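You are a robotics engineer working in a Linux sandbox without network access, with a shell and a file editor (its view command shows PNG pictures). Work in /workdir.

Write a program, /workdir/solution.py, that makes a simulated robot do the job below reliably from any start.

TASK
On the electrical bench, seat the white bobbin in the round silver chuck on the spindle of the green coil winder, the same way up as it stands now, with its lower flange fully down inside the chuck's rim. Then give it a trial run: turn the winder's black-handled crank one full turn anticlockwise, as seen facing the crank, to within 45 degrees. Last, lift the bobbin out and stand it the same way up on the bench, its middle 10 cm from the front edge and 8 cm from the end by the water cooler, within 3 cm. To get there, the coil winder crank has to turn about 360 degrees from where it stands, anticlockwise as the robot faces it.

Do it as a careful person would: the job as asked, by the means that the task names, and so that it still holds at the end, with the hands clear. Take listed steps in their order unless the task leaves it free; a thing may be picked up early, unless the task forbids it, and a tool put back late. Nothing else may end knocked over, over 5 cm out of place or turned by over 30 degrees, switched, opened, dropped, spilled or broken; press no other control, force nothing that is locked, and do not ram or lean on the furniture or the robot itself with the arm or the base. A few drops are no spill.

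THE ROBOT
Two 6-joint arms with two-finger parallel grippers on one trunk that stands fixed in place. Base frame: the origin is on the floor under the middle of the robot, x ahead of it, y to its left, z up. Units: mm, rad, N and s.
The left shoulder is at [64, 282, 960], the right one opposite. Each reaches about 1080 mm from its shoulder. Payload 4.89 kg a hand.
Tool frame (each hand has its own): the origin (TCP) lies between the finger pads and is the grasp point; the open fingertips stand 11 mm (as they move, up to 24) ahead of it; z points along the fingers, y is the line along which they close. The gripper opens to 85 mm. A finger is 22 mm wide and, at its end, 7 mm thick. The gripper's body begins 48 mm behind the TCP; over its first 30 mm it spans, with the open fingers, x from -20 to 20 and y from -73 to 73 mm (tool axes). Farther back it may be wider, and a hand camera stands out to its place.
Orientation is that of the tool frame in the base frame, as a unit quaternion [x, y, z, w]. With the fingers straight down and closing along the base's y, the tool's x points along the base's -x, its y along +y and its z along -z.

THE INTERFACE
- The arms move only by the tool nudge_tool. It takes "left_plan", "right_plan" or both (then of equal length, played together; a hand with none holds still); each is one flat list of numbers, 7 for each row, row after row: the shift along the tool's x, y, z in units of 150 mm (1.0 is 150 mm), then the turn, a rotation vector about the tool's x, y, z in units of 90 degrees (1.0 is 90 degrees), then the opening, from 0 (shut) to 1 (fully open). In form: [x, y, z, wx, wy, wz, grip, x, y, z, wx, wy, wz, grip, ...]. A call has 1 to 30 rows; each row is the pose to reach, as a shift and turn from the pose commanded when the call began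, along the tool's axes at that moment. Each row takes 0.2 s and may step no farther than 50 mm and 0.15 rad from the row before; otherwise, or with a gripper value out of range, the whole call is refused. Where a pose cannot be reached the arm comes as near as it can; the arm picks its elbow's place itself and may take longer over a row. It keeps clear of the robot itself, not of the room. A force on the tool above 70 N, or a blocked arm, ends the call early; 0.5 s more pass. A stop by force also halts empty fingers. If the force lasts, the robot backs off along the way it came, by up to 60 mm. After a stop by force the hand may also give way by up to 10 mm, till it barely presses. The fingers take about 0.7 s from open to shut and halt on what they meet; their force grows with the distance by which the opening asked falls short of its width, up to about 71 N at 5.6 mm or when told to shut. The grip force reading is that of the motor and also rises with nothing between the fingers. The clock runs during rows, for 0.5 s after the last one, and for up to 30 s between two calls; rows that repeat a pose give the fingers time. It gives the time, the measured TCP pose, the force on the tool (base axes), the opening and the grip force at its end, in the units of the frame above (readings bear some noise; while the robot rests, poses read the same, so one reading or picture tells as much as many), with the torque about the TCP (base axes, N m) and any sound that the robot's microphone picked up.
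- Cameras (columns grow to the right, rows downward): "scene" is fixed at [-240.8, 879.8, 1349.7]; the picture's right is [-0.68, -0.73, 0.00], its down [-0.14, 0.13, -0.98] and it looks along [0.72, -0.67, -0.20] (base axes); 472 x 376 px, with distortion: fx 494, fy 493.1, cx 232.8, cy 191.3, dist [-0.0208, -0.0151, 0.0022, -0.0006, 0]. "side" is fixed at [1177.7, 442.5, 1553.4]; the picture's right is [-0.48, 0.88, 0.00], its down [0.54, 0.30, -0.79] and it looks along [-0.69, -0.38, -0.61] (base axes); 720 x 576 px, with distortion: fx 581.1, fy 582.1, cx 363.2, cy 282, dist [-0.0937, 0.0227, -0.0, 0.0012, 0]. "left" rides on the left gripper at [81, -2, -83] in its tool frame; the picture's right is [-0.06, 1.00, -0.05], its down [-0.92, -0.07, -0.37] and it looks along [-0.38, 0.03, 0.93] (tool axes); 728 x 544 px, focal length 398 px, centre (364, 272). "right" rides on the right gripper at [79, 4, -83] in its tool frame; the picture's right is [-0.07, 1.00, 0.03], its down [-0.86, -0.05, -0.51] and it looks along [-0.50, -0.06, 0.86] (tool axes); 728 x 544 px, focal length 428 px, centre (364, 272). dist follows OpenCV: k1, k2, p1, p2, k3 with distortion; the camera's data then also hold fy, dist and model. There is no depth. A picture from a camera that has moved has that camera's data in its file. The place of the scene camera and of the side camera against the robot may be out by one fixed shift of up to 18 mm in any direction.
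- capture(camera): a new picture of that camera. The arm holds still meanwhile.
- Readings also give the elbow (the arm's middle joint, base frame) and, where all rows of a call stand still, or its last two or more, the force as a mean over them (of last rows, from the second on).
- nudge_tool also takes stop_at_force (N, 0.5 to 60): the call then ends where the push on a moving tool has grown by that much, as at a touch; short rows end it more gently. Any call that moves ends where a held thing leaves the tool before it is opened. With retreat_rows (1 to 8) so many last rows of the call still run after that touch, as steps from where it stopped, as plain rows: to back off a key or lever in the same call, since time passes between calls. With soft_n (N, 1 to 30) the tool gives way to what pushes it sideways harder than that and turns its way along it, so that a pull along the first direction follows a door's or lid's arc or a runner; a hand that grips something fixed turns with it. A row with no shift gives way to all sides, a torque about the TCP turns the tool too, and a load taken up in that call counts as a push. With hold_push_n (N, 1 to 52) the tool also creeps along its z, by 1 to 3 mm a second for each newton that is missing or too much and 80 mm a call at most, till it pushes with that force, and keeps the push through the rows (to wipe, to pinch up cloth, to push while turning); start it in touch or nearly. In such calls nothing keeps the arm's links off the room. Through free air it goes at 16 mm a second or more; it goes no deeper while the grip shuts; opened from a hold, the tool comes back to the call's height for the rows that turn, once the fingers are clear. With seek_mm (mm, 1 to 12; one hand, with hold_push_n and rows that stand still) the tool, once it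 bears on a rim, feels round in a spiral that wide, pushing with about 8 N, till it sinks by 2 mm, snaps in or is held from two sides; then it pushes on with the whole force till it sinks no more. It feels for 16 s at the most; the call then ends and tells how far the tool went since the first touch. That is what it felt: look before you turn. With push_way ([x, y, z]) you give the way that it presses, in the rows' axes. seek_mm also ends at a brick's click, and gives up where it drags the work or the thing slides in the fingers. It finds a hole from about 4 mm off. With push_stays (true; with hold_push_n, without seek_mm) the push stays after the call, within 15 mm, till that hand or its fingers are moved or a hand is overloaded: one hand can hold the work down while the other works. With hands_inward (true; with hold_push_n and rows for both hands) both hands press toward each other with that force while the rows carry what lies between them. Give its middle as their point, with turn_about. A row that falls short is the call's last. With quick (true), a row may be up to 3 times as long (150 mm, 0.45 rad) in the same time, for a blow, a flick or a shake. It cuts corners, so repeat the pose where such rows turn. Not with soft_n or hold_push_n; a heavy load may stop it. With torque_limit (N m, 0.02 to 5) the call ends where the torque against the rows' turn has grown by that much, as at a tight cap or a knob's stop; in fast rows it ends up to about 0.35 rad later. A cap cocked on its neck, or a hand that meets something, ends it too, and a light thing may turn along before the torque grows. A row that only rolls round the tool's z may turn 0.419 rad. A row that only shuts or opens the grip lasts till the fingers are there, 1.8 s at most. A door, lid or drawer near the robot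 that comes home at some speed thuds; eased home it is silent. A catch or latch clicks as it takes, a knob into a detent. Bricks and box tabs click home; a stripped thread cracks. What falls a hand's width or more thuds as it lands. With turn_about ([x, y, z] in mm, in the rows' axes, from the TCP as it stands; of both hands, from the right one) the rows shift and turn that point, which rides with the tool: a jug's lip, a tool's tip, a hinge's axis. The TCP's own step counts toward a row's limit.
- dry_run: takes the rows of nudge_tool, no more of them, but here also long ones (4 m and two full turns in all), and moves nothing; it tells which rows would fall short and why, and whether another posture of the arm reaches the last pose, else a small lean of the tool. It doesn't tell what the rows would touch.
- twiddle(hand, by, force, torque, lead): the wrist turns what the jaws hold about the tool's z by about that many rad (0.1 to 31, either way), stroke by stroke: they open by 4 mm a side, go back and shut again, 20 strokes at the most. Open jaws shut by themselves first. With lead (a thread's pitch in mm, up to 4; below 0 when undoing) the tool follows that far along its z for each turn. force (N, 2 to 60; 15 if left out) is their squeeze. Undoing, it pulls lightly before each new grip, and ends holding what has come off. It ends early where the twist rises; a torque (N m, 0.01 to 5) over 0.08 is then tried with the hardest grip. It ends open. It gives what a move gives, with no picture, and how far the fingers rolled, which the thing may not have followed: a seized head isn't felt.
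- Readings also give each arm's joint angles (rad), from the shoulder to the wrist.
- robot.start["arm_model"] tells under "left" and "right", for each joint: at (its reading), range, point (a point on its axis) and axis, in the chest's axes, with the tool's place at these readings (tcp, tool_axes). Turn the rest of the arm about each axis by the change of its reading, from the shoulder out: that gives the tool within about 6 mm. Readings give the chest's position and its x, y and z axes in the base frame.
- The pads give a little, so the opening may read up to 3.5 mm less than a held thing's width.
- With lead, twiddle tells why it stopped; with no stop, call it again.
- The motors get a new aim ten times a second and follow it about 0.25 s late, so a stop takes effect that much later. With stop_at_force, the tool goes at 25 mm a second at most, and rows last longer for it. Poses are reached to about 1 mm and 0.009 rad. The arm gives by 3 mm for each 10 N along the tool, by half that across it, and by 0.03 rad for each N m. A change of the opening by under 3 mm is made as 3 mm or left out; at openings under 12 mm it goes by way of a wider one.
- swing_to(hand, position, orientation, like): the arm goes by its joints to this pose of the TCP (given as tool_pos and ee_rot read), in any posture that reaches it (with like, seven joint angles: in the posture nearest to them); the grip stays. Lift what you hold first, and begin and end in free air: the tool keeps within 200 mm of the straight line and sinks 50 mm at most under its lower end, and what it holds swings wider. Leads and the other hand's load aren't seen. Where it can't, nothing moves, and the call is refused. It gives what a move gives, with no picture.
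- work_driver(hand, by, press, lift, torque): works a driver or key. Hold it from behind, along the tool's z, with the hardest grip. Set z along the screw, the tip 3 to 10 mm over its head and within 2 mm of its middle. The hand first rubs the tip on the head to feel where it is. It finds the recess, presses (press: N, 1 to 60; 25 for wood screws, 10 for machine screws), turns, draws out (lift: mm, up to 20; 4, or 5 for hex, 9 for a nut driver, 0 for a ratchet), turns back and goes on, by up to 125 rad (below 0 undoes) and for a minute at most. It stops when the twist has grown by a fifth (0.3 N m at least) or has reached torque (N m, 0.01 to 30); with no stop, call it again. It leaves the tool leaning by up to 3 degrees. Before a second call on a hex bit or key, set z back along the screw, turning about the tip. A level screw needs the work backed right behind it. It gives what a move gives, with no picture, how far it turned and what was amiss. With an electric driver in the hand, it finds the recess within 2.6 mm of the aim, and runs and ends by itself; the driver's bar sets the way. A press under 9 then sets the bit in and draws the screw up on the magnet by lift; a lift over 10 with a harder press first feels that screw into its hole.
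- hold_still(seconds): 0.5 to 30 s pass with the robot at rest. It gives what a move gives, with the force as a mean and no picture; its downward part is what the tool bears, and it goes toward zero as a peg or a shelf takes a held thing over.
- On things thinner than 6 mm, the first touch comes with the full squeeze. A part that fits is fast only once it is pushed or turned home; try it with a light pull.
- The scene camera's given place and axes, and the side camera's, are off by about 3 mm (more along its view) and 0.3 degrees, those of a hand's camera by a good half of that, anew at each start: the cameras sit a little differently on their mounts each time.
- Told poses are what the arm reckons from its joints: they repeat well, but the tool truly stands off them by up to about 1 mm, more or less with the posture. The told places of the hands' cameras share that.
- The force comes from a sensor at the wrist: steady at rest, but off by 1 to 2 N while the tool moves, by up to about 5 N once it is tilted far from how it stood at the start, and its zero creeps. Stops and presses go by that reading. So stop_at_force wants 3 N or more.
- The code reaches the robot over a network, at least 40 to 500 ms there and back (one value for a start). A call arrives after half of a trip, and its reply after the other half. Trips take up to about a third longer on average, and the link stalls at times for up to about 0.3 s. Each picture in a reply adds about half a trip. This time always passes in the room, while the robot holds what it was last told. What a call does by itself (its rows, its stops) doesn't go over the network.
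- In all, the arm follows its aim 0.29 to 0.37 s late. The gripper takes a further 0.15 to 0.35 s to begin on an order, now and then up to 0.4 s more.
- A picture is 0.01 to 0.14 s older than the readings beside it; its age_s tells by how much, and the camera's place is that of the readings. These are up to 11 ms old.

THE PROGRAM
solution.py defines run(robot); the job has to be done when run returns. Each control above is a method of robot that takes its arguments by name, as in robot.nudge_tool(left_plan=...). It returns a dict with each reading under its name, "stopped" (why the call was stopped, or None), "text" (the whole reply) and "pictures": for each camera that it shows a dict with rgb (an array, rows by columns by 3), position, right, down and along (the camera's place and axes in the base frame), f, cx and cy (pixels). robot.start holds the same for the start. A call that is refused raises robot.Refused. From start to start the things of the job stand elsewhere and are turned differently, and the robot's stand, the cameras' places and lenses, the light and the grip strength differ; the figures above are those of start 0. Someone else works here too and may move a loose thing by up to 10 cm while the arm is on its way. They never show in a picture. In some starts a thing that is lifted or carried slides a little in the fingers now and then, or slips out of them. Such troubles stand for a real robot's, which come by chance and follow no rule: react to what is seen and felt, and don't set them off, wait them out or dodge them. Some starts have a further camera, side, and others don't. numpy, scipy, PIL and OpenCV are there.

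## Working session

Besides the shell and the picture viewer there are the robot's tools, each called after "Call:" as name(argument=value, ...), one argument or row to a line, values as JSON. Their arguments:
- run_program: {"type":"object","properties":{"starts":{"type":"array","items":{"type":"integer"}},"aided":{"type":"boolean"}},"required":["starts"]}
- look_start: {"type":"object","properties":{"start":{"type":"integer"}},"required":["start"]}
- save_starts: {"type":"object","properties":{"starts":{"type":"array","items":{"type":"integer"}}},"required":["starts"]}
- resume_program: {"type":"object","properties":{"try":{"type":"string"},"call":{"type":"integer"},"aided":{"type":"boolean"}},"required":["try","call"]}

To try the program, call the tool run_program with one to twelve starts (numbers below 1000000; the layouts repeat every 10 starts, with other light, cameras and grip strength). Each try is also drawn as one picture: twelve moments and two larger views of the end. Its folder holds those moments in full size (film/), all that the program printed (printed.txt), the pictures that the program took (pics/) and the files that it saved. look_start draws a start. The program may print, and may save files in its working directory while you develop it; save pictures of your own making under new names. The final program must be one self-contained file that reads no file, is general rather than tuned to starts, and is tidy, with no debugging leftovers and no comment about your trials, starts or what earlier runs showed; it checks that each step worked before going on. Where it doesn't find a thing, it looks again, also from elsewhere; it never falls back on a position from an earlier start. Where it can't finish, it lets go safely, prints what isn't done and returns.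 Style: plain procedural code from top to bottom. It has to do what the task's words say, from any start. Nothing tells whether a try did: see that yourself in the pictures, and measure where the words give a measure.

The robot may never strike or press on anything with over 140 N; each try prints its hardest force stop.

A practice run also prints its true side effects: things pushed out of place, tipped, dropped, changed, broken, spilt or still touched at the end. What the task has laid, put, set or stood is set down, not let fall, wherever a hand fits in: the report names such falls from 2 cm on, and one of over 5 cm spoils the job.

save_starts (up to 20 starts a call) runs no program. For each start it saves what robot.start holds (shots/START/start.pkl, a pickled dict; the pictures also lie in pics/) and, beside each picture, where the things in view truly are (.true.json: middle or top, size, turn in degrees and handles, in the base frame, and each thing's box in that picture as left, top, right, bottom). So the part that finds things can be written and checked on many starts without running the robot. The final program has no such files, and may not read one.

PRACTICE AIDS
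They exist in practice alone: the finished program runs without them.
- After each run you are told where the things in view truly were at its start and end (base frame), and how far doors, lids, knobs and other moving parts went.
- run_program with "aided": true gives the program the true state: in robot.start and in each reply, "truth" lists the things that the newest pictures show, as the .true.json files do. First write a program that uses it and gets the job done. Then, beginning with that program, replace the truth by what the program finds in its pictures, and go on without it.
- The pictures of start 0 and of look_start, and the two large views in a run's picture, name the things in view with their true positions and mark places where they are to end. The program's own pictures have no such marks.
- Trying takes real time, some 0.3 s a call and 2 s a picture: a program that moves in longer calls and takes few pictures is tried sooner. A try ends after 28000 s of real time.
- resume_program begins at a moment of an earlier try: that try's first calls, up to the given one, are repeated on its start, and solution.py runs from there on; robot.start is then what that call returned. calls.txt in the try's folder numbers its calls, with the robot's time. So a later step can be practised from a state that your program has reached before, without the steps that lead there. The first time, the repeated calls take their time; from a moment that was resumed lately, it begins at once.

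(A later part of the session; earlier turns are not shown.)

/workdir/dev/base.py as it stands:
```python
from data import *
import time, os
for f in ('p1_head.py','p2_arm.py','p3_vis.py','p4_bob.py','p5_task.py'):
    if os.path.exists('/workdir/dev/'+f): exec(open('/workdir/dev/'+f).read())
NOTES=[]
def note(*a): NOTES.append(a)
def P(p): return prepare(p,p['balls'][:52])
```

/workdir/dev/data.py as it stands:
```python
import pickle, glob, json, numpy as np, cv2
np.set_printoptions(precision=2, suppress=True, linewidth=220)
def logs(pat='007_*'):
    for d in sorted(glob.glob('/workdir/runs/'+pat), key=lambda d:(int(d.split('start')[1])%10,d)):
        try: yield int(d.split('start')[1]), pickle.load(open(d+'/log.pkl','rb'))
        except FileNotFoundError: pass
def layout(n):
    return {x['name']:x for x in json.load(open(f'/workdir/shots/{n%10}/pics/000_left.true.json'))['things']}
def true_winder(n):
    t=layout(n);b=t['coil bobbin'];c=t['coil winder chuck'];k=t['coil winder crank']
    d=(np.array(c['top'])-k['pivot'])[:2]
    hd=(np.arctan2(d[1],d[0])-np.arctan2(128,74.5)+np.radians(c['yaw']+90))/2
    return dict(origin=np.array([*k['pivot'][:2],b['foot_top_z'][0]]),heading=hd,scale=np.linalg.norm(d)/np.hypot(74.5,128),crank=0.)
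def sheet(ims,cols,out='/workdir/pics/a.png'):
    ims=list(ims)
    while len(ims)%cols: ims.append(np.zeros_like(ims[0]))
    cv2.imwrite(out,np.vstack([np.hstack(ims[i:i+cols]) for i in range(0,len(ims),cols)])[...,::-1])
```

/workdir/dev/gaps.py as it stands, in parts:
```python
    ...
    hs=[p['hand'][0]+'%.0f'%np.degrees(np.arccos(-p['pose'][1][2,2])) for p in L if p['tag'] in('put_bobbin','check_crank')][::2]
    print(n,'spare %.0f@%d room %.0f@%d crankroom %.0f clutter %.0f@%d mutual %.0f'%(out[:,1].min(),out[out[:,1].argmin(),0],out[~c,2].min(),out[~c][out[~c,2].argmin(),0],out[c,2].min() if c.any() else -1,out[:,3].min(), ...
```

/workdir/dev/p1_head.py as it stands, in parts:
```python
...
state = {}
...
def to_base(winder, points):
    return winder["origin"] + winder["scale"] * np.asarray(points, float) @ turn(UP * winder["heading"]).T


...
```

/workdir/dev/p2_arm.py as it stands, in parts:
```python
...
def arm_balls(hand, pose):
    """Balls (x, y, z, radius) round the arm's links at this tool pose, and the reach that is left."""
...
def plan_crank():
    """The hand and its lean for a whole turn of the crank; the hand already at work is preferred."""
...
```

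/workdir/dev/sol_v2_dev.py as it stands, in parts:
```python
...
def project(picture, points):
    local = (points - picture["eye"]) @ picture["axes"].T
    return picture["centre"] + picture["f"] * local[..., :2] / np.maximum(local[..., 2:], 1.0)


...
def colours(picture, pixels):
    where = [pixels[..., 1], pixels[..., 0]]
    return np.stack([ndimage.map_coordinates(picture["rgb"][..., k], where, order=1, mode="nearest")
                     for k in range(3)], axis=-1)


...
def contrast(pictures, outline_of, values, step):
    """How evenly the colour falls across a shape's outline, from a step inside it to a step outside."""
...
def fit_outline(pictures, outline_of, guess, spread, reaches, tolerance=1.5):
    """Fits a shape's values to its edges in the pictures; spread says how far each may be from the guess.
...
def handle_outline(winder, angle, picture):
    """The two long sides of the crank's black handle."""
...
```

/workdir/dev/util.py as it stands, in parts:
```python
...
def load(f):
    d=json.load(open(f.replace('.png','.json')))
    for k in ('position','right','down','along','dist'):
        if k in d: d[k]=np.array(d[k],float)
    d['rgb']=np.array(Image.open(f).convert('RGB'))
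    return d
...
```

Call:
run_program(
  starts=[160,161,163,165,169,152,154,157],
  aided=true,
)

```text
start 160: the program ran to its end; ended at 366 s after 164 calls; force stops 0; side effects: none; picture: runs/022_start160/film.png
truly, at the start (base frame, mm): coil bobbin middle [783.0, 302.0, 929.0], turned -149.0 degrees; coil winder chuck top [814.0, 151.0, 958.0], turned -86.0 degrees; coil winder crank middle [720.0, 16.0, 1028.0], turned to -0.0 degrees (shut 0.0, open 360.0); coil winder zero button middle [801.0, 22.0, 1058.0], slid to -0.0 (shut 0.0, open 4.0)
truly, at the end (base frame, mm): coil bobbin middle [814.0, 152.0, 981.0], turned -157.0 degrees; coil winder chuck top [814.0, 151.0, 958.0], turned -86.0 degrees; coil winder crank middle [723.0, -15.0, 995.0], turned to 265.0 degrees (shut 0.0, open 360.0)
truly, parts that move: coil winder crank turns from 0 (shut) to 360 (open) degrees: -0 at the start, -0 to 265 on the way, 265 at the end; coil winder zero button slides from 0 (shut) to 4 (open) mm: -0 at the start, -0 to -0 on the way, -0 at the end; coil winder spindle turns from 0 (shut) to 360 (open) degrees: -0 at the start, -0 to 1060 on the way, 1060 at the end; coil winder supply spool turns from 0 (shut) to 360 (open) degrees: 0 at the start, 0 to 534.1 on the way, 534.1 at the end; fuse tester test button slides from 0 (shut) to 4 (open) mm: -0 at the start, -0 to -0 on the way, -0 at the end; electrical bench pliers drawer slides from 0 (shut) to 348 (open) mm: 0 at the start, 0 to 0 on the way, 0 at the end; electrical bench bobbins drawer slides from 0 (shut) to 348 (open) mm: 0 at the start, 0 to 0 on the way, 0 at the end
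-0 30 63 92 128 151 182 208 236 265 Not done: turn the crank; stand the bobbin on the bench; see that the crank has stayed at one turn. Reason: the left hand did not get where it was sent (out of reach)

start 161: the program ran to its end; ended at 456 s after 200 calls; force stops 0; side effects: none; picture: runs/022_start161/film.png
truly, at the start (base frame, mm): coil bobbin middle [723.0, 106.0, 830.0], turned 111.0 degrees; coil winder chuck top [762.0, -44.0, 855.0], turned -142.0 degrees; coil winder crank middle [616.0, -42.0, 917.0], turned to -0.0 degrees (shut 0.0, open 360.0); coil winder zero button middle [661.0, -99.0, 943.0], slid to -0.0 (shut 0.0, open 4.0); cartridge fuse middle [879.0, 193.0, 843.0], turned -142.0 degrees; coil winder spindle middle [762.0, -44.0, 852.0], turned to -0.0 degrees (shut 0.0, open 360.0); cartridge fuse middle [919.0, 224.0, 843.0], turned -142.0 degrees
truly, at the end (base frame, mm): coil bobbin middle [762.0, -44.0, 875.0], turned 74.0 degrees; coil winder chuck top [762.0, -44.0, 855.0], turned -142.0 degrees; coil winder crank middle [617.0, -42.0, 917.0], turned to 362.3 degrees (shut 0.0, open 360.0)
truly, parts that move: coil winder crank turns from 0 (shut) to 360 (open) degrees: -0 at the start, -0 to 362.3 on the way, 362.3 at the end; coil winder zero button slides from 0 (shut) to 4 (open) mm: -0 at the start, -0 to -0 on the way, -0 at the end; coil winder spindle turns from 0 (shut) to 360 (open) degrees: -0 at the start, -0 to 1449.1 on the way, 1449.1 at the end; coil winder supply spool turns from 0 (shut) to 360 (open) degrees: 0 at the start, 0 to 579.1 on the way, 579.1 at the end; fuse tester test button slides from 0 (shut) to 4 (open) mm: -0 at the start, -0 to -0 on the way, -0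 at the end; electrical bench pliers drawer slides from 0 (shut) to 309 (open) mm: 48.2 at the start, 48.2 to 48.2 on the way, 48.2 at the end
-0 32 66 92 122 149 177 206 236 265 297 331 362 Not done: turn the crank; stand the bobbin on the bench; see that the crank has stayed at one turn. Reason: enough

start 163: the program ran to its end; ended at 457 s after 200 calls; force stops 0; side effects: none; picture: runs/022_start163/film.png
truly, at the start (base frame, mm): coil bobbin middle [746.0, 114.0, 806.0], turned 136.0 degrees; coil winder chuck top [950.0, 101.0, 832.0], turned -84.0 degrees; coil winder crank middle [873.0, -19.0, 893.0], turned to -0.0 degrees (shut 0.0, open 360.0); coil winder zero button middle [943.0, -12.0, 918.0], slid to -0.0 (shut 0.0, open 4.0); cartridge fuse middle [815.0, 323.0, 821.0], turned -84.0 degrees
truly, at the end (base frame, mm): coil bobbin middle [949.0, 101.0, 851.0], turned 136.0 degrees; coil winder chuck top [950.0, 101.0, 832.0], turned -84.0 degrees; coil winder crank middle [873.0, -19.0, 893.0], turned to 360.2 degrees (shut 0.0, open 360.0)
truly, parts that move: coil winder crank turns from 0 (shut) to 360 (open) degrees: -0 at the start, -0 to 360.2 on the way, 360.2 at the end; coil winder zero button slides from 0 (shut) to 4 (open) mm: -0 at the start, -0 to -0 on the way, -0 at the end; coil winder spindle turns from 0 (shut) to 360 (open) degrees: -0 at the start, -0 to 1440.7 on the way, 1440.7 at the end; coil winder supply spool turns from 0 (shut) to 360 (open) degrees: 0 at the start, 0 to 542.2 on the way, 542.2 at the end; fuse tester test button slides from 0 (shut) to 4 (open) mm: -0 at the start, -0 to -0 on the way, -0 at the end; electrical bench pliers drawer slides from 0 (shut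) to 303 (open) mm: 48.1 at the start, 48.1 to 48.1 on the way, 48.1 at the end; electrical bench bobbins drawer slides from 0 (shut) to 303 (open) mm: 0 at the start, 0 to 0 on the way, 0 at the end
-0 30 60 88 119 150 181 210 240 270 304 336 360 Not done: turn the crank; stand the bobbin on the bench; see that the crank has stayed at one turn. Reason: enough

start 165: the program ran to its end; ended at 354 s after 166 calls; force stops 0; side effects: none; picture: runs/022_start165/film.png
truly, at the start (base frame, mm): coil bobbin middle [663.0, 109.0, 914.0], turned 94.0 degrees; coil winder chuck top [818.0, -51.0, 943.0], turned -95.0 degrees; coil winder crank middle [707.0, -168.0, 1011.0], turned to -0.0 degrees (shut 0.0, open 360.0); coil winder zero button middle [786.0, -174.0, 1040.0], slid to -0.0 (shut 0.0, open 4.0); coil winder spindle middle [818.0, -51.0, 940.0], turned to -0.0 degrees (shut 0.0, open 360.0)
truly, at the end (base frame, mm): coil bobbin middle [817.0, -51.0, 964.0], turned 55.0 degrees; coil winder chuck top [818.0, -51.0, 943.0], turned -95.0 degrees; coil winder crank middle [704.0, -198.0, 981.0], turned to 269.1 degrees (shut 0.0, open 360.0)
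truly, parts that move: coil winder crank turns from 0 (shut) to 360 (open) degrees: -0 at the start, -0 to 269.1 on the way, 269.1 at the end; coil winder zero button slides from 0 (shut) to 4 (open) mm: -0 at the start, -0 to -0 on the way, -0 at the end; coil winder spindle turns from 0 (shut) to 360 (open) degrees: -0 at the start, -0.2 to 1076.5 on the way, 1076.5 at the end; coil winder supply spool turns from 0 (shut) to 360 (open) degrees: 0 at the start, 0 to 469.7 on the way, 469.7 at the end; fuse tester test button slides from 0 (shut) to 4 (open) mm: -0 at the start, -0 to -0 on the way, -0 at the end; electrical bench pliers drawer slides from 0 (shut) to 341 (open) mm: 0 at the start, 0 to 0 on the way, 0 at the end; electrical bench bobbins drawer slides from 0 (shut) to 341 (open) mm: 0 at the start, 0 to 0 on the way, 0 at the end
0 28 60 91 134 157 196 210 242 269 Not done: turn the crank; stand the bobbin on the bench; see that the crank has stayed at one turn. Reason: the left hand did not get where it was sent (out of reach)

start 169: the program ran to its end; ended at 67 s after 36 calls; force stops 0; side effects: none; picture: runs/022_start169/film.png
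truly, at the start (base frame, mm): coil bobbin middle [605.0, -104.0, 906.0], turned -122.0 degrees; coil winder chuck top [840.0, -71.0, 934.0], turned -96.0 degrees; coil winder crank middle [729.0, -183.0, 1001.0], turned to -0.0 degrees (shut 0.0, open 360.0); coil winder zero button middle [806.0, -191.0, 1030.0], slid to -0.0 (shut 0.0, open 4.0)
truly, at the end (base frame, mm): coil bobbin middle [839.0, -70.0, 955.0], turned -122.0 degrees; coil winder chuck top [840.0, -71.0, 934.0], turned -96.0 degrees; coil winder crank middle [729.0, -183.0, 1001.0], turned to 0.0 degrees (shut 0.0, open 360.0)
truly, parts that move: coil winder crank turns from 0 (shut) to 360 (open) degrees: -0 at the start, -0 to -0 on the way, 0 at the end; coil winder zero button slides from 0 (shut) to 4 (open) mm: -0 at the start, -0 to -0 on the way, -0 at the end; coil winder spindle turns from 0 (shut) to 360 (open) degrees: -0 at the start, -0 to -0 on the way, 0 at the end; coil winder supply spool turns from 0 (shut) to 360 (open) degrees: 0 at the start, 0 to 0 on the way, 0 at the end; fuse tester test button slides from 0 (shut) to 4 (open) mm: -0 at the start, -0 to -0 on the way, -0 at the end; electrical bench pliers drawer slides from 0 (shut) to 336 (open) mm: 0 at the start, 0 to 0 on the way, 0 at the end
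Not done: turn the crank; stand the bobbin on the bench; see that the crank has stayed at one turn. Reason: the left hand did not get where it was sent (out of reach)

start 152: the program ran to its end; ended at 293 s after 163 calls; force stops 0; side effects: none; picture: runs/022_start152/film.png
truly, at the start (base frame, mm): coil bobbin middle [691.0, 143.0, 918.0], turned 74.0 degrees; coil winder chuck top [837.0, 83.0, 946.0], turned -89.0 degrees; coil winder crank middle [740.0, -45.0, 1014.0], turned to -0.0 degrees (shut 0.0, open 360.0)
truly, at the end (base frame, mm): coil bobbin middle [836.0, 83.0, 968.0], turned 17.0 degrees; coil winder chuck top [837.0, 83.0, 946.0], turned -89.0 degrees; coil winder crank middle [741.0, -75.0, 983.0], turned to 267.6 degrees (shut 0.0, open 360.0)
truly, parts that move: coil winder crank turns from 0 (shut) to 360 (open) degrees: -0 at the start, -0 to 267.6 on the way, 267.6 at the end; coil winder spindle turns from 0 (shut) to 360 (open) degrees: -0 at the start, -0 to 1070.4 on the way, 1070.4 at the end; coil winder supply spool turns from 0 (shut) to 360 (open) degrees: 0 at the start, 0 to 471.4 on the way, 471.4 at the end; coil winder zero button slides from 0 (shut) to 4 (open) mm: -0 at the start, -0 to -0 on the way, -0 at the end; fuse tester test button slides from 0 (shut) to 4 (open) mm: -0 at the start, -0 to -0 on the way, -0 at the end; electrical bench pliers drawer slides from 0 (shut) to 340 (open) mm: 0 at the start, 0 to 0 on the way, 0 at the end; electrical bench bobbins drawer slides from 0 (shut) to 340 (open) mm: 0 at the start, 0 to 0 on the way, 0 at the end
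-0 32 64 90 121 149 179 208 238 268 Not done: turn the crank; stand the bobbin on the bench; see that the crank has stayed at one turn. Reason: the left hand did not get where it was sent (out of reach)

start 154: the program ran to its end; ended at 307 s after 163 calls; force stops 0; side effects: none; picture: runs/022_start154/film.png
truly, at the start (base frame, mm): coil bobbin middle [682.0, 184.0, 829.0], turned 106.0 degrees; coil winder chuck top [828.0, 101.0, 855.0], turned -89.0 degrees; coil winder crank middle [738.0, -16.0, 918.0], turned to -0.0 degrees (shut 0.0, open 360.0); cartridge fuse middle [709.0, 308.0, 844.0], turned -125.0 degrees; cartridge fuse middle [709.0, 390.0, 844.0], turned -89.0 degrees; cartridge fuse middle [708.0, 443.0, 844.0], turned -89.0 degrees; cartridge fuse middle [708.0, 495.0, 844.0], turned -89.0 degrees; fuse tester test button middle [851.0, 450.0, 852.0], slid to -0.0 (shut 0.0, open 4.0); coil winder spindle middle [828.0, 101.0, 853.0], turned to -0.0 degrees (shut 0.0, open 360.0); coil winder zero button middle [810.0, -15.0, 945.0], slid to -0.0 (shut 0.0, open 4.0); electrical bench pliers drawer middle [702.0, 388.0, 682.0], slid to 59.9 (shut 0.0, open 313.0); coil winder supply spool middle [905.0, 130.0, 853.0], turned to 0.0 degrees (shut 0.0, open 360.0)
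truly, at the end (base frame, mm): coil bobbin middle [828.0, 101.0, 875.0], turned 78.0 degrees; coil winder chuck top [828.0, 101.0, 855.0], turned -89.0 degrees; coil winder crank middle [738.0, -44.0, 889.0], turned to 266.3 degrees (shut 0.0, open 360.0)
truly, parts that move: coil winder crank turns from 0 (shut) to 360 (open) degrees: -0 at the start, -0 to 266.4 on the way, 266.3 at the end; fuse tester test button slides from 0 (shut) to 4 (open) mm: -0 at the start, -0 to -0 on the way, -0 at the end; coil winder spindle turns from 0 (shut) to 360 (open) degrees: -0 at the start, -0 to 1065.7 on the way, 1065.3 at the end; coil winder zero button slides from 0 (shut) to 4 (open) mm: -0 at the start, -0 to -0 on the way, -0 at the end; electrical bench pliers drawer slides from 0 (shut) to 313 (open) mm: 59.9 at the start, 59.9 to 59.9 on the way, 59.9 at the end; coil winder supply spool turns from 0 (shut) to 360 (open) degrees: 0 at the start, 0 to 267.2 on the way, 267.2 at the end; electrical bench bobbins drawer slides from 0 (shut) to 313 (open) mm: 0 at the start, 0 to 0 on the way, 0 at the end
0 33 66 91 122 149 179 208 237 266 Not done: turn the crank; stand the bobbin on the bench; see that the crank has stayed at one turn. Reason: the left hand did not get where it was sent (out of reach)

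start 157: the program ran to its end; ended at 299 s after 162 calls; force stops 0; side effects: none; picture: runs/022_start157/film.png
truly, at the start (base frame, mm): coil bobbin middle [721.0, 265.0, 847.0], turned 128.0 degrees; coil winder chuck top [807.0, 141.0, 872.0], turned -86.0 degrees; coil winder crank middle [722.0, 19.0, 935.0], turned to -0.0 degrees (shut 0.0, open 360.0); coil winder zero button middle [795.0, 24.0, 962.0], slid to -0.0 (shut 0.0, open 4.0); cartridge fuse middle [659.0, 349.0, 861.0], turned -67.0 degrees; cartridge fuse middle [672.0, 426.0, 861.0], turned -86.0 degrees; cartridge fuse middle [669.0, 478.0, 861.0], turned -86.0 degrees; coil winder spindle middle [807.0, 141.0, 870.0], turned to -0.0 degrees (shut 0.0, open 360.0); cartridge fuse middle [665.0, 529.0, 861.0], turned -86.0 degrees; coil winder supply spool middle [882.0, 175.0, 869.0], turned to 0.0 degrees (shut 0.0, open 360.0); fuse tester test button middle [812.0, 493.0, 869.0], slid to -0.0 (shut 0.0, open 4.0)
truly, at the end (base frame, mm): coil bobbin middle [807.0, 140.0, 893.0], turned 151.0 degrees; coil winder chuck top [807.0, 141.0, 872.0], turned -86.0 degrees; coil winder crank middle [723.0, -8.0, 908.0], turned to 269.9 degrees (shut 0.0, open 360.0)
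truly, parts that move: coil winder crank turns from 0 (shut) to 360 (open) degrees: -0 at the start, -0 to 270.1 on the way, 269.9 at the end; coil winder zero button slides from 0 (shut) to 4 (open) mm: -0 at the start, -0 to -0 on the way, -0 at the end; coil winder spindle turns from 0 (shut) to 360 (open) degrees: -0 at the start, -0 to 1080.2 on the way, 1079.6 at the end; coil winder supply spool turns from 0 (shut) to 360 (open) degrees: 0 at the start, 0 to 363.5 on the way, 363.5 at the end; fuse tester test button slides from 0 (shut) to 4 (open) mm: -0 at the start, -0 to -0 on the way, -0 at the end; electrical bench pliers drawer slides from 0 (shut) to 315 (open) mm: 60.2 at the start, 60.2 to 60.2 on the way, 60.2 at the end; electrical bench bobbins drawer slides from 0 (shut) to 315 (open) mm: 0 at the start, 0 to 0 on the way, 0 at the end
-0 30 60 88 118 148 179 210 240 270 Not done: turn the crank; stand the bobbin on the bench; see that the crank has stayed at one turn. Reason: the left hand did not get where it was sent (out of reach)
```

```bash
cd /workdir/dev && cat > t9.py <<'E'
from base import *
for n,L in logs('022_start*'):
    for i,p in enumerate(L):
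        if p['tag']=='move' and not p['stopped'] and np.linalg.norm(p['end'][0]-p['path'][-1][0])>15 and p['width']>28:
            print(n,i,p['hand'],len(p['path']),[x[0].round() for x in p['path']],p['end'][0],p['joints'],p['width'])
            print('   prev',[ (x['hand'],x['end'][0],x['joints']) for x in L[:i] if x['tag']=='move' and x['hand']==p['hand']][-1])
            print('  ',p['text'][:420].replace('\n',' | '))
E
python t9.py
```

```text
160 169 left 2 [array([ 665.,  -80., 1075.]), array([ 665.,  -80., 1012.])] [ 651.4  -56.6 1099.2] [0.777, 0.735, 0.0, 0.941, 1.529, 2.613, 0.543] 41.2
   prev ('left', array([ 491.2,  222.8, 1391.5]), [0.005, -0.209, 0.0, 1.26, 1.436, 1.316, -0.553])
   clock: 359.6 | left_tool_pos: [651.4, -56.6, 1099.2] | left_ee_rot: [0.137, 0.855, 0.431, 0.254] | left_ft_force: [0.5, 1.6, -2.6] | left_moment: [0.0, -0.16, -0.08] | left_gripper_width: 41.2 | left_gripper_force: 0.0 | left_joint angles: [0.777, 0.735, 0.0, 0.941, 1.529, 2.613, 0.543] | left_elbow: [258.1, 215.1, 1275.9] | left hand out of reach, approached as far as the arm can: row 12 (row 12: the arm would meet the robot's body; 
152 167 left 2 [array([ 680., -135., 1066.]), array([ 680., -135., 1006.])] [ 670.2 -123.5 1082. ] [0.819, 0.937, 0.0, 0.616, 1.393, 2.613, 0.579] 40.5
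   prev ('left', array([ 493.1,  118.5, 1396. ]), [0.337, -0.005, 0.0, 1.026, 1.368, 1.539, -0.215])
   clock: 287.1 | left_tool_pos: [670.2, -123.5, 1082.0] | left_ee_rot: [0.143, 0.854, 0.424, 0.267] | left_ft_force: [-0.8, -5.1, 0.9] | left_moment: [0.31, 0.05, 0.41] | left_gripper_width: 40.5 | left_gripper_force: 0.1 | left_joint angles: [0.819, 0.937, 0.0, 0.616, 1.393, 2.613, 0.579] | left_elbow: [288.8, 165.0, 1212.0] | left hand out of reach, approached as far as the arm can: row 12 (row 12: the arm would meet the robot's body;
154 167 left 2 [array([ 680., -101.,  977.]), array([ 680., -101.,  907.])] [670.  -85.8 989.9] [0.791, 0.874, 0.0, 0.995, 1.77, 2.634, 0.487] 39.2
   prev ('left', array([ 481.6,  216.4, 1268.8]), [0.061, -0.267, 0.0, 1.587, 1.618, 1.389, -0.518])
   clock: 301.4 | left_tool_pos: [670.0, -85.8, 989.9] | left_ee_rot: [0.155, 0.847, 0.432, 0.268] | left_ft_force: [0.7, -1.4, -2.1] | left_moment: [0.36, -0.16, 0.2] | left_gripper_width: 39.2 | left_gripper_force: 0.0 | left_joint angles: [0.791, 0.874, 0.0, 0.995, 1.77, 2.634, 0.487] | left_elbow: [285.0, 183.0, 1232.1] | left hand out of reach, approached as far as the arm can: row 12 (row 12: the arm would meet the robot's body; sh
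165 173 left 1 [array([ 642., -255.,  999.])] [ 631.6 -237.1 1019.8] [0.944, 1.096, 0.0, 0.511, 1.588, 2.635, 0.497] 40.8
   prev ('left', array([ 489. ,   77.6, 1377.2]), [0.363, -0.068, 0.0, 1.208, 1.597, 1.433, -0.229])
   clock: 347.2 | left_tool_pos: [631.6, -237.1, 1019.8] | left_ee_rot: [0.196, 0.839, 0.387, 0.328] | left_ft_force: [2.2, 3.7, -3.8] | left_moment: [-0.01, -0.19, -0.23] | left_gripper_width: 40.8 | left_gripper_force: 0.0 | left_joint angles: [0.944, 1.096, 0.0, 0.511, 1.588, 2.635, 0.497] | left_elbow: [276.0, 110.0, 1153.9] | left hand out of reach, approached as far as the arm can: row 14 (row 14: the arm would meet the robot's bod
157 165 left 2 [array([672., -69., 998.]), array([672., -69., 934.])] [ 665.2  -58.3 1009.1] [0.763, 0.801, 0.0, 1.059, 1.761, 2.595, 0.546] 38.3
   prev ('left', array([ 488.2,  229.3, 1285.2]), [-0.014, -0.325, 0.0, 1.639, 1.709, 1.309, -0.559])
   clock: 293.2 | left_tool_pos: [665.2, -58.3, 1009.1] | left_ee_rot: [0.119, 0.863, 0.414, 0.264] | left_ft_force: [2.6, -0.2, 0.2] | left_moment: [-0.03, 0.23, 0.26] | left_gripper_width: 38.3 | left_gripper_force: 0.0 | left_joint angles: [0.763, 0.801, 0.0, 1.059, 1.761, 2.595, 0.546] | left_elbow: [275.8, 204.0, 1256.2] | left hand out of reach, approached as far as the arm can: row 12 (row 12: the arm would meet the robot's body; 
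169 48 left 1 [array([ 686., -196., 1134.])] [ 687.4 -178.1 1132.8] [0.635, 1.042, 0.0, 0.063, 1.293, 1.676, 0.513] 85.0
   prev ('left', array([ 689.8, -162.3, 1133.7]), [0.538, 0.721, 0.0, 0.724, 1.765, 1.389, 0.482])
   clock: 60.0 | left_tool_pos: [687.4, -178.1, 1132.8] | left_ee_rot: [0.056, 0.993, -0.008, 0.107] | left_ft_force: [0.2, -0.6, 0.0] | left_moment: [0.08, 0.05, 0.02] | left_gripper_width: 85.0 | left_gripper_force: 0.0 | left_joint angles: [0.635, 1.042, 0.0, 0.063, 1.293, 1.676, 0.513] | left_elbow: [351.1, 195.8, 1174.9] | left hand out of reach, approached as far as the arm can: row 4 (row 4: joint 3 at its end (1 is at the shoulde
```

```bash
cd /workdir/dev && cat > t10.py <<'E'
from base import *
import sys,re
for pat in sys.argv[1:]:
 for n,L in logs(pat):
    state.update([x for x in L if 'rgb' in x][-1]['st'])
    mx=max(p['joints'][5] for p in L if p['tag']=='move');mn=min(p['joints'][5] for p in L if p['tag']=='move')
    print(n,'j5 range',mn,mx)
    for i,p in enumerate(L):
        if p['tag']=='move' and 'out of reach' in p['text']:
            print('   ',i,p['hand'],len(p['path']),(p['end'][0]-p['path'][-1][0]).round(),'spare %.0f'%min(arm_balls(p['hand'],x)[1] for x in p['path']),p['joints'],p['width'],p['text'].split('as the arm can:')[1][:170].replace('\n',' | '))
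E
python t10.py '018_*' '013_*' '022_start16[09]'
```

```text
130 j5 range 1.042 2.656
150 j5 range 1.031 2.648
151 j5 range 0.595 2.328
152 j5 range 1.07 2.651
143 j5 range 1.199 2.684
153 j5 range 1.185 2.676
154 j5 range 1.028 2.662
155 j5 range 1.23 2.691
156 j5 range 1.131 2.644
157 j5 range 1.035 2.646
158 j5 range 1.045 2.658
159 j5 range 1.213 2.669
110 j5 range 1.028 2.641
111 j5 range 0.59 2.337
121 j5 range 0.579 2.293
112 j5 range 1.066 2.649
113 j5 range 1.189 2.679
123 j5 range 1.203 2.684
114 j5 range 1.03 2.646
115 j5 range 1.222 2.688
116 j5 range 1.136 2.644
117 j5 range 1.004 2.67
118 j5 range 1.056 2.653
119 j5 range 1.222 2.669
160 j5 range 0.972 2.613
    169 left 2 [-13.  24.  87.] spare 29 [0.777, 0.735, 0.0, 0.941, 1.529, 2.613, 0.543] 41.2  row 12 (row 12: the arm would meet the robot's body; short by 37.0 mm and 0.087 rad) | right_tool_pos: [321.0, -400.3, 1284.0] | right_ee_rot: [-0.002, 1.0, 0.0, 0.002] | righ
169 j5 range 1.309 1.676
    48 left 1 [ 1. 17. -1.] spare -56 [0.635, 1.042, 0.0, 0.063, 1.293, 1.676, 0.513] 85.0  row 4 (row 4: joint 3 at its end (1 is at the shoulder); short by 6.0 mm and 0.105 rad) | right_tool_pos: [319.1, -399.2, 1264.3] | right_ee_rot: [0.0, 1.0, 0.002, 0.0] | righ
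```

```bash
cd /workdir/dev && cat > t11.py <<'E'
from base import *
import sys,re
for pat in sys.argv[1:]:
 for n,L in logs(pat):
    state.update([x for x in L if 'rgb' in x][-1]['st'])
    p=max((p for p in L if p['tag']=='move'),key=lambda p:p['joints'][5])
    print(n,p['hand'],p['joints'],p['end'][0],np.round(Rotation.from_matrix(p['end'][1]).as_quat(),2),'spare %.0f'%arm_balls(p['hand'],p['end'])[1],plan_crank()[0],np.degrees(plan_crank()[1]).round())
E
python t11.py '018_*' '022_*'; tail -8 ../runs/022_start160/calls.txt | cut -c1-300; python - <<'E'
import pickle
L=pickle.load(open('/workdir/runs/022_start160/log.pkl','rb'))
print(L[169]['text'])
E
```

```text
130 left [0.625, 0.651, 0.0, 1.428, 2.159, 2.656, 0.298] [ 681.7   70.5 1003.2] [0.12 0.85 0.45 0.26] spare 32 left 36.0
150 left [0.62, 0.654, 0.0, 1.421, 2.15, 2.648, 0.307] [ 683.9   71.4 1001. ] [0.11 0.85 0.44 0.26] spare 35 left 36.0
151 left [0.808, 0.716, 0.0, 1.843, 3.283, 2.328, -0.618] [557.6 -53.8 888.7] [0.47 0.74 0.31 0.36] spare 131 left 24.0
152 left [0.668, 0.773, 0.0, 1.244, 2.082, 2.651, 0.321] [703.7  12.5 988.2] [0.13 0.85 0.44 0.27] spare 34 left 36.0
143 left [0.644, 1.407, 0.0, 0.356, 1.951, 2.684, 0.23] [847.3 -67.  867.4] [0.13 0.84 0.44 0.29] spare 13 left 42.0
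153 left [0.562, 1.178, 0.0, 0.895, 2.445, 2.676, 0.012] [839.5  27.  868.8] [0.13 0.83 0.45 0.3 ] spare 28 left 42.0
154 left [0.642, 0.874, 0.0, 1.372, 2.395, 2.662, 0.213] [706.7  36.9 891.9] [0.14 0.84 0.44 0.27] spare 31 left 36.0
155 left [0.908, 1.136, 0.0, 0.574, 1.761, 2.691, 0.393] [ 667.5 -220.7  983.4] [0.2  0.82 0.41 0.34] spare 25 left 42.0
156 left [0.703, 0.948, 0.0, 1.107, 2.07, 2.644, 0.398] [716.2 -33.9 911.5] [0.13 0.85 0.43 0.27] spare 36 left 36.0
157 left [0.719, 0.937, 0.0, 1.107, 1.953, 2.646, 0.494] [699.3 -34.4 908.7] [0.12 0.85 0.44 0.26] spare 35 left 36.0
158 left [0.723, 0.803, 0.0, 1.196, 2.101, 2.658, 0.272] [693.5 -30.9 991.4] [0.17 0.84 0.43 0.29] spare 32 left 36.0
159 left [0.894, 1.244, 0.0, 0.4, 1.78, 2.669, 0.319] [ 692.1 -236.1  971.4] [0.21 0.83 0.4  0.34] spare 16 left 42.0
160 left [0.777, 0.735, 0.0, 0.941, 1.529, 2.613, 0.543] [ 651.4  -56.6 1099.2] [0.14 0.85 0.43 0.25] spare 43 left 36.0
161 left [0.887, 0.681, 0.0, 1.89, 3.297, 2.442, -0.614] [515.1 -57.2 910.2] [0.47 0.72 0.35 0.37] spare 92 left 24.0
152 left [0.665, 0.766, 0.0, 1.251, 2.11, 2.628, 0.321] [704.   11.9 987.2] [0.12 0.85 0.42 0.27] spare 40 left 36.0
163 left [0.614, 1.119, 0.0, 0.922, 2.304, 2.686, 0.143] [807.8  -5.  890.7] [0.13 0.83 0.45 0.3 ] spare 26 left 42.0
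154 left [0.791, 0.874, 0.0, 0.995, 1.77, 2.634, 0.487] [670.  -85.8 989.9] [0.16 0.85 0.43 0.27] spare 38 left 36.0
165 left [0.859, 0.88, 0.0, 1.03, 2.002, 2.663, 0.375] [ 648.3 -138.4  998.8] [0.18 0.83 0.4  0.33] spare 31 right 36.0
157 left [0.679, 0.75, 0.0, 1.415, 2.142, 2.655, 0.415] [663.9  35.5 934.4] [0.12 0.85 0.45 0.26] spare 34 right 36.0
169 left [0.635, 1.042, 0.0, 0.063, 1.293, 1.676, 0.513] [ 687.4 -178.1 1132.8] [ 0.06  0.99 -0.01  0.11] spare 1 left 42.0
157 347.9 s nudge_tool
158 351.4 s nudge_tool
159 351.8 s capture
160 352.5 s capture
161 356.1 s nudge_tool
162 359.6 s nudge_tool
163 364.1 s nudge_tool
164 365.8 s nudge_tool
clock: 359.6
left_tool_pos: [651.4, -56.6, 1099.2]
left_ee_rot: [0.137, 0.855, 0.431, 0.254]
left_ft_force: [0.5, 1.6, -2.6]
left_moment: [0.0, -0.16, -0.08]
left_gripper_width: 41.2
left_gripper_force: 0.0
left_joint angles: [0.777, 0.735, 0.0, 0.941, 1.529, 2.613, 0.543]
left_elbow: [258.1, 215.1, 1275.9]
left hand out of reach, approached as far as the arm can: row 12 (row 12: the arm would meet the robot's body; short by 37.0 mm and 0.087 rad)
right_tool_pos: [321.0, -400.3, 1284.0]
right_ee_rot: [-0.002, 1.0, 0.0, 0.002]
right_ft_force: [0.0, 0.1, -0.3]
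right_moment: [-0.03, 0.01, 0.0]
right_gripper_width: 85.2
right_gripper_force: 0.2
right_joint angles: [-0.463, -0.527, 0.0, 1.567, 1.042, 1.569, -0.466]
right_elbow: [-128.1, -318.0, 1327.0]
left joints allow a turn about the tool's z of: [3.491, -2.443]
chest position: [0.0, -0.1, 959.9]
chest axes: [[1.0, -0.0001, -0.0001], [0.0001, 1.0, 0.0], [0.0001, 0.0, 1.0]]
```

```bash
cd /workdir/dev && cat > mk_crank.py <<'E'
from base import *
D=[]
for pat in ('022_*','021_*','018_*','015_*','013_*'):
  for n,L in logs(pat):
    pics=[p for p in L if 'rgb' in p]
    w=pics[-1]['st']['winder']
    i=0
    while i<len(pics):
        p=pics[i]
        k=2 if p['tag'] in('overlook','crank_views') else 1
        if p['tag'] in('overlook','crank_views','check_crank'):
            t=[q['truth']['coil winder crank']['now'] for q in pics[i:i+k] if 'coil winder crank' in q['truth']]
            if t: D.append((n,p['tag'],t[0],w,[{a:q[a] for a in ('rgb','position','right','down','along','f','cx','cy','balls')} for q in pics[i:i+k]]))
        i+=k
pickle.dump(D,open('crank.pkl','wb'));print(len(D))
ims=[]
for n,tag,t,w,ps in D:
    if tag=='overlook' and 80<t<280 and n in(160,161,163):
        for p in ps:
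            q=P(p);X=to_base(w,[-40,0,91]);c=project(q,X);k=240/(240*q['f']/np.linalg.norm(X-q['eye']))
            im=cv2.warpAffine(np.ascontiguousarray(p['rgb']),np.array([[k,0,120-k*c[0]],[0,k,120-k*c[1]]]),(240,240),flags=cv2.INTER_CUBIC)
            ims.append(im)
sheet(ims,6)
E
python mk_crank.py
```

```text
308
```

View /workdir/pics/a.png

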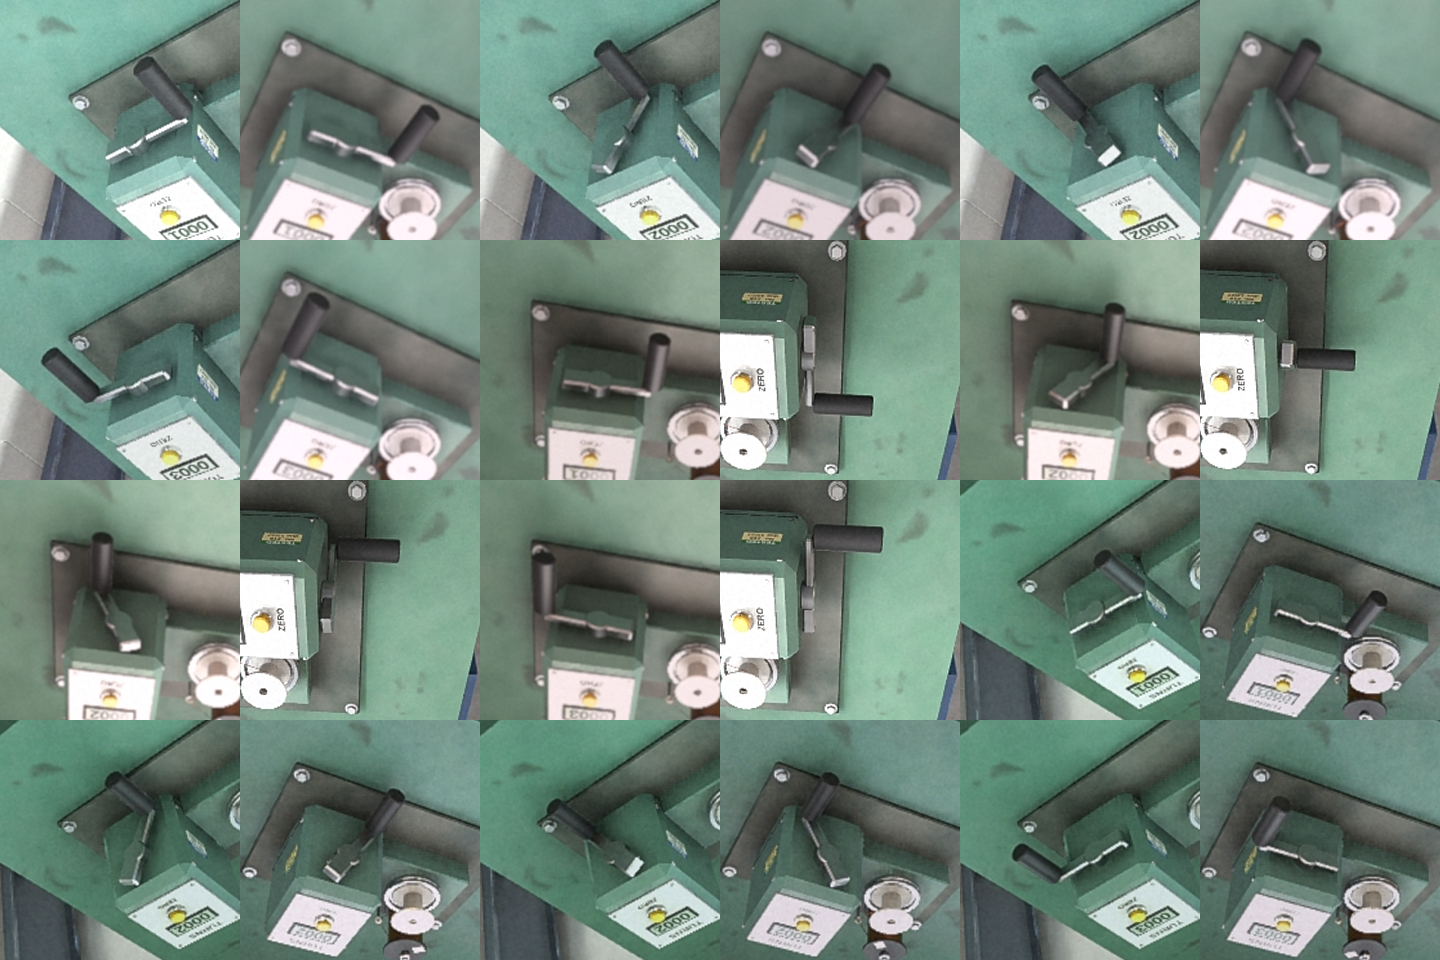

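```bash
cd /workdir/dev && cat > t12.py <<'E'
from base import *
D=pickle.load(open('crank.pkl','rb'))
D=[(n,tag,t,w,[P(p) for p in ps]) for n,tag,t,w,ps in D]
def wrap(a): return (a+180)%360-180
for W in ((1.5,-2,.25),(0.5,-1.5,0),(0,-1,0),(0.6,-2,0.4),(0.8,-2,.25)):
    DARK=W
    R={}
    for n,tag,t,w,ps in D:
        outline=lambda v,p:handle_outline(w,v[0],p)
        A=np.arange(-180,180,4);c=np.array([contrast(ps,outline,[np.radians(a)],5) for a in A])
        g=A[c.argmax()];far=np.abs(wrap(A-t))>25
        v,s=fit_outline(ps,outline,[np.radians(g)],[0.1],(14,8,5),tolerance=3.5)
        R.setdefault(tag,[]).append((wrap(np.degrees(v[0])-t),s,c[~far].max(),c[far].max(),c[~far].max()-c[far].max()))
    for tag,r in R.items():
        r=np.array(r);ok=np.abs(r[:,0])<15
        print(W,tag,len(r),'bad',(~ok).sum(),'err rms %.1f max %.1f'%(np.sqrt((r[ok,0]**2).mean()),np.abs(r[ok,0]).max()),'share min %.2f'%r[ok,1].min(),'true c min %.2f false max %.2f margin min %.2f'%(r[:,2].min(),r[:,3].max(),r[:,4].min()))
E
time python t12.py
```

```text
(1.5, -2, 0.25) overlook 120 bad 1 err rms 2.3 max 9.0 share min 0.48 true c min 0.25 false max 0.74 margin min -0.25
(1.5, -2, 0.25) crank_views 77 bad 1 err rms 3.2 max 10.8 share min 0.34 true c min 0.35 false max 0.75 margin min 0.04
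(1.5, -2, 0.25) check_crank 111 bad 26 err rms 1.9 max 4.4 share min 0.68 true c min 0.22 false max 0.69 margin min -0.36
(0.5, -1.5, 0) overlook 120 bad 1 err rms 2.3 max 9.0 share min 0.48 true c min 0.25 false max 0.74 margin min -0.25
(0.5, -1.5, 0) crank_views 77 bad 1 err rms 3.2 max 10.8 share min 0.34 true c min 0.35 false max 0.75 margin min 0.04
(0.5, -1.5, 0) check_crank 111 bad 26 err rms 1.9 max 4.4 share min 0.68 true c min 0.22 false max 0.69 margin min -0.36
(0, -1, 0) overlook 120 bad 1 err rms 2.3 max 9.0 share min 0.48 true c min 0.25 false max 0.74 margin min -0.25
(0, -1, 0) crank_views 77 bad 1 err rms 3.2 max 10.8 share min 0.34 true c min 0.35 false max 0.75 margin min 0.04
(0, -1, 0) check_crank 111 bad 26 err rms 1.9 max 4.4 share min 0.68 true c min 0.22 false max 0.69 margin min -0.36
(0.6, -2, 0.4) overlook 120 bad 1 err rms 2.3 max 9.0 share min 0.48 true c min 0.25 false max 0.74 margin min -0.25
(0.6, -2, 0.4) crank_views 77 bad 1 err rms 3.2 max 10.8 share min 0.34 true c min 0.35 false max 0.75 margin min 0.04
(0.6, -2, 0.4) check_crank 111 bad 26 err rms 1.9 max 4.4 share min 0.68 true c min 0.22 false max 0.69 margin min -0.36
(0.8, -2, 0.25) overlook 120 bad 1 err rms 2.3 max 9.0 share min 0.48 true c min 0.25 false max 0.74 margin min -0.25
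(0.8, -2, 0.25) crank_views 77 bad 1 err rms 3.2 max 10.8 share min 0.34 true c min 0.35 false max 0.75 margin min 0.04
(0.8, -2, 0.25) check_crank 111 bad 26 err rms 1.9 max 4.4 share min 0.68 true c min 0.22 false max 0.69 margin min -0.36
real	1m41.133s
user	1m40.255s
sys	0m1.006s
```

```bash
cd /workdir/dev && sed -i 's/    DARK=W/    import base; base.DARK=W/; s/((1.5,-2,.25),(0.5/((0.5/' t12.py && python t12.py
```

```text
(0.5, -1.5, 0) overlook 120 bad 10 err rms 2.5 max 8.2 share min 0.51 true c min 0.18 false max 0.73 margin min -0.13
(0.5, -1.5, 0) crank_views 77 bad 5 err rms 4.9 max 13.8 share min 0.15 true c min 0.29 false max 0.81 margin min -0.22
(0.5, -1.5, 0) check_crank 111 bad 46 err rms 6.8 max 15.0 share min 0.38 true c min 0.34 false max 0.61 margin min -0.13
(0, -1, 0) overlook 120 bad 11 err rms 2.5 max 8.2 share min 0.50 true c min 0.18 false max 0.73 margin min -0.12
(0, -1, 0) crank_views 77 bad 13 err rms 5.7 max 14.5 share min 0.00 true c min 0.26 false max 0.78 margin min -0.23
(0, -1, 0) check_crank 111 bad 55 err rms 8.3 max 15.0 share min 0.35 true c min 0.31 false max 0.64 margin min -0.12
(0.6, -2, 0.4) overlook 120 bad 6 err rms 2.5 max 8.1 share min 0.51 true c min 0.19 false max 0.73 margin min -0.13
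(0.6, -2, 0.4) crank_views 77 bad 5 err rms 4.8 max 13.8 share min 0.12 true c min 0.31 false max 0.84 margin min -0.22
(0.6, -2, 0.4) check_crank 111 bad 41 err rms 6.0 max 15.0 share min 0.38 true c min 0.36 false max 0.62 margin min -0.10
(0.8, -2, 0.25) overlook 120 bad 6 err rms 2.5 max 8.1 share min 0.51 true c min 0.18 false max 0.73 margin min -0.14
(0.8, -2, 0.25) crank_views 77 bad 4 err rms 4.8 max 13.8 share min 0.12 true c min 0.32 false max 0.83 margin min -0.21
(0.8, -2, 0.25) check_crank 111 bad 38 err rms 5.6 max 15.0 share min 0.38 true c min 0.35 false max 0.64 margin min -0.11
```

```bash
cd /workdir/dev && cat > t13.py <<'E'
from base import *
D=pickle.load(open('crank.pkl','rb'))
D=[(n,tag,t,w,[P(p) for p in ps]) for n,tag,t,w,ps in D]
A=np.arange(-180,180,3)
F=[]
for n,tag,t,w,ps in D:
    f=[]
    for a in np.radians(A):
        g=[]
        for p in ps:
            pts,_,out,_,use=handle_outline(w,a,p)
            g.append((np.array([colours(p,project(p,pts+s*out)) for s in (-8,-4,4,8)]),use))
        f.append((np.concatenate([x[0] for x in g],1),np.concatenate([x[1] for x in g])))
    F.append((n,tag,t,np.array([x[0] for x in f],np.float32),np.array([x[1] for x in f])))
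pickle.dump(F,open('crankF.pkl','wb'))
E
python t13.py; cat > t14.py <<'E'
from data import *
F=pickle.load(open('crankF.pkl','rb'));A=np.arange(-180,180,3)
def wrap(a): return (a+180)%360-180
def m(x,u): return (x*u).sum(1)/(u.sum(1)+5)
def edge(W,s=20): return lambda C,u:m(np.tanh((C[:,1]-C[:,2])@W/s),u)
def both(W,s=20):
    def f(C,u):
        e=np.tanh((C[:,1]-C[:,2])@W/s).reshape(len(C),-1,2,20)*u.reshape(len(C),-1,2,20)
        return e.mean(3).reshape(len(C),-1).min(1)
    return f
def area(W):
    def f(C,u):
        x=np.log(C[:,:2]+10)@W;x=x.mean(1);x=x-np.median(x[u]);return m(x,u)
    return f
S={'edge':edge((1.5,-2,.25)),'edge1.2':edge((1.2,-2,.25)),'edge1':edge((1,-2,.5)),'both':both((1.5,-2,.25)),'both1':both((1,-2,.5)),'area':area((1.5,-2,.25)),'area1':area((1,-2,.5)),'areaG':area((0,-1,0)),'area.6':area((.6,-2,.4))}
S['e+a']=lambda C,u:S['edge'](C,u)+2*S['area1'](C,u)
S['b+a']=lambda C,u:S['both1'](C,u)+2*S['area1'](C,u)
for k,f in S.items():
    R={}
    for n,tag,t,C,u in F:
        c=f(C,u);far=np.abs(wrap(A-t))>25
        R.setdefault(tag,[]).append((wrap(A[c.argmax()]-t),c[~far].max(),c[far].max(),c[~far].max()-c[far].max(),n,t))
    for tag,r in R.items():
        r=np.array(r);ok=np.abs(r[:,0])<15
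        print('%-8s %-12s'%(k,tag),'bad',(~ok).sum(),'rms %.1f'%np.sqrt((r[ok,0]**2).mean()),'true',np.sort(r[:,1])[:3],'false %.2f'%r[:,2].max(),'margin',np.sort(r[:,3])[:4],r[r[:,3].argmin(),4:])
E
python t14.py
```

```text
edge     overlook     bad 1 rms 2.2 true [0.25 0.32 0.36] false 0.74 margin [-0.24  0.04  0.06  0.09] [161.  205.5]
edge     crank_views  bad 0 rms 4.6 true [0.38 0.38 0.41] false 0.65 margin [0.08 0.09 0.1  0.12] [165.  195.5]
edge     check_crank  bad 25 rms 2.1 true [0.19 0.2  0.32] false 0.66 margin [-0.37 -0.36 -0.3  -0.28] [169.  179.7]
edge1.2  overlook     bad 2 rms 2.8 true [0.26 0.32 0.45] false 0.74 margin [-0.18 -0.02  0.01  0.04] [161.  205.5]
edge1.2  crank_views  bad 3 rms 4.8 true [0.35 0.35 0.44] false 0.66 margin [-0.02  0.08  0.09  0.11] [161.   65.6]
edge1.2  check_crank  bad 19 rms 3.3 true [0.38 0.38 0.4 ] false 0.65 margin [-0.12 -0.11 -0.11 -0.11] [161.  116.2]
edge1    overlook     bad 1 rms 2.7 true [0.29 0.35 0.46] false 0.73 margin [-0.18  0.02  0.02  0.08] [161.  205.5]
edge1    crank_views  bad 2 rms 4.9 true [0.37 0.38 0.45] false 0.66 margin [0.   0.11 0.12 0.13] [161.   65.6]
edge1    check_crank  bad 17 rms 2.9 true [0.32 0.34 0.41] false 0.63 margin [-0.15 -0.11 -0.09 -0.09] [169.  179.7]
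both     overlook     bad 1 rms 2.3 true [0.03 0.13 0.15] false 0.55 margin [-0.36  0.03  0.05  0.1 ] [161.  205.5]
both     crank_views  bad 2 rms 4.3 true [0.17 0.17 0.24] false 0.34 margin [0.05 0.07 0.08 0.17] [165.  195.5]
both     check_crank  bad 12 rms 3.0 true [0.11 0.13 0.25] false 0.57 margin [-0.44 -0.44 -0.29 -0.26] [169.  179.7]
both1    overlook     bad 3 rms 3.2 true [-0.06  0.02  0.1 ] false 0.45 margin [-0.28 -0.19 -0.01  0.02] [161.  205.5]
both1    crank_views  bad 6 rms 4.2 true [-0.19  0.17  0.26] false 0.31 margin [-0.23  0.08  0.15  0.21] [161.   65.6]
both1    check_crank  bad 16 rms 3.0 true [0.23 0.24 0.39] false 0.49 margin [-0.07 -0.06 -0.05 -0.04] [161.  116.2]
area     overlook     bad 1 rms 3.2 true [0.11 0.12 0.14] false 0.22 margin [-0.04  0.    0.    0.  ] [161.  -0.]
area     crank_views  bad 5 rms 5.1 true [0.08 0.08 0.09] false 0.17 margin [-0.01 -0.    0.    0.01] [152.   63.8]
area     check_crank  bad 5 rms 4.7 true [0.11 0.11 0.11] false 0.29 margin [-0.01 -0.01 -0.01 -0.01] [143.  -0.]
area1    overlook     bad 5 rms 3.9 true [0.14 0.16 0.16] false 0.27 margin [-0.07 -0.01 -0.   -0.  ] [161.  -0.]
area1    crank_views  bad 7 rms 5.6 true [0.1  0.12 0.12] false 0.25 margin [-0.01 -0.01 -0.   -0.  ] [152.   63.8]
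area1    check_crank  bad 40 rms 5.5 true [0.12 0.12 0.12] false 0.34 margin [-0.08 -0.08 -0.07 -0.07] [143.  -0.]
areaG    overlook     bad 24 rms 4.9 true [0.08 0.08 0.09] false 0.37 margin [-0.13 -0.13 -0.12 -0.11] [163.  -0.]
areaG    crank_views  bad 21 rms 6.9 true [0.09 0.09 0.1 ] false 0.34 margin [-0.09 -0.06 -0.05 -0.03] [161.  264.9]
areaG    check_crank  bad 87 rms 10.3 true [0.03 0.05 0.06] false 0.46 margin [-0.26 -0.26 -0.24 -0.24] [143.  -0.]
area.6   overlook     bad 14 rms 4.7 true [0.15 0.18 0.18] false 0.42 margin [-0.1  -0.08 -0.08 -0.08] [161.  -0.]
area.6   crank_views  bad 13 rms 6.2 true [0.12 0.12 0.14] false 0.38 margin [-0.04 -0.03 -0.02 -0.02] [161.  330.8]
area.6   check_crank  bad 73 rms 8.0 true [0.06 0.07 0.12] false 0.52 margin [-0.24 -0.24 -0.22 -0.21] [143.  -0.]
e+a      overlook     bad 1 rms 2.4 true [0.83 0.84 0.96] false 1.20 margin [-0.12  0.17  0.22  0.27] [161.  205.5]
e+a      crank_views  bad 0 rms 5.1 true [0.51 0.6  0.74] false 0.96 margin [0.06 0.17 0.19 0.2 ] [161.   65.6]
e+a      check_crank  bad 13 rms 2.4 true [0.54 0.54 0.56] false 1.00 margin [-0.25 -0.24 -0.24 -0.23] [161.  116.2]
b+a      overlook     bad 3 rms 3.1 true [0.09 0.28 0.31] false 0.91 margin [-0.22 -0.14 -0.07  0.09] [161.   91.5]
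b+a      crank_views  bad 4 rms 4.4 true [0.02 0.31 0.45] false 0.60 margin [-0.2   0.23  0.28  0.35] [161.   65.6]
b+a      check_crank  bad 10 rms 2.8 true [0.49 0.5  0.51] false 0.70 margin [-0.13 -0.12 -0.1  -0.09] [161.  116.2]
```

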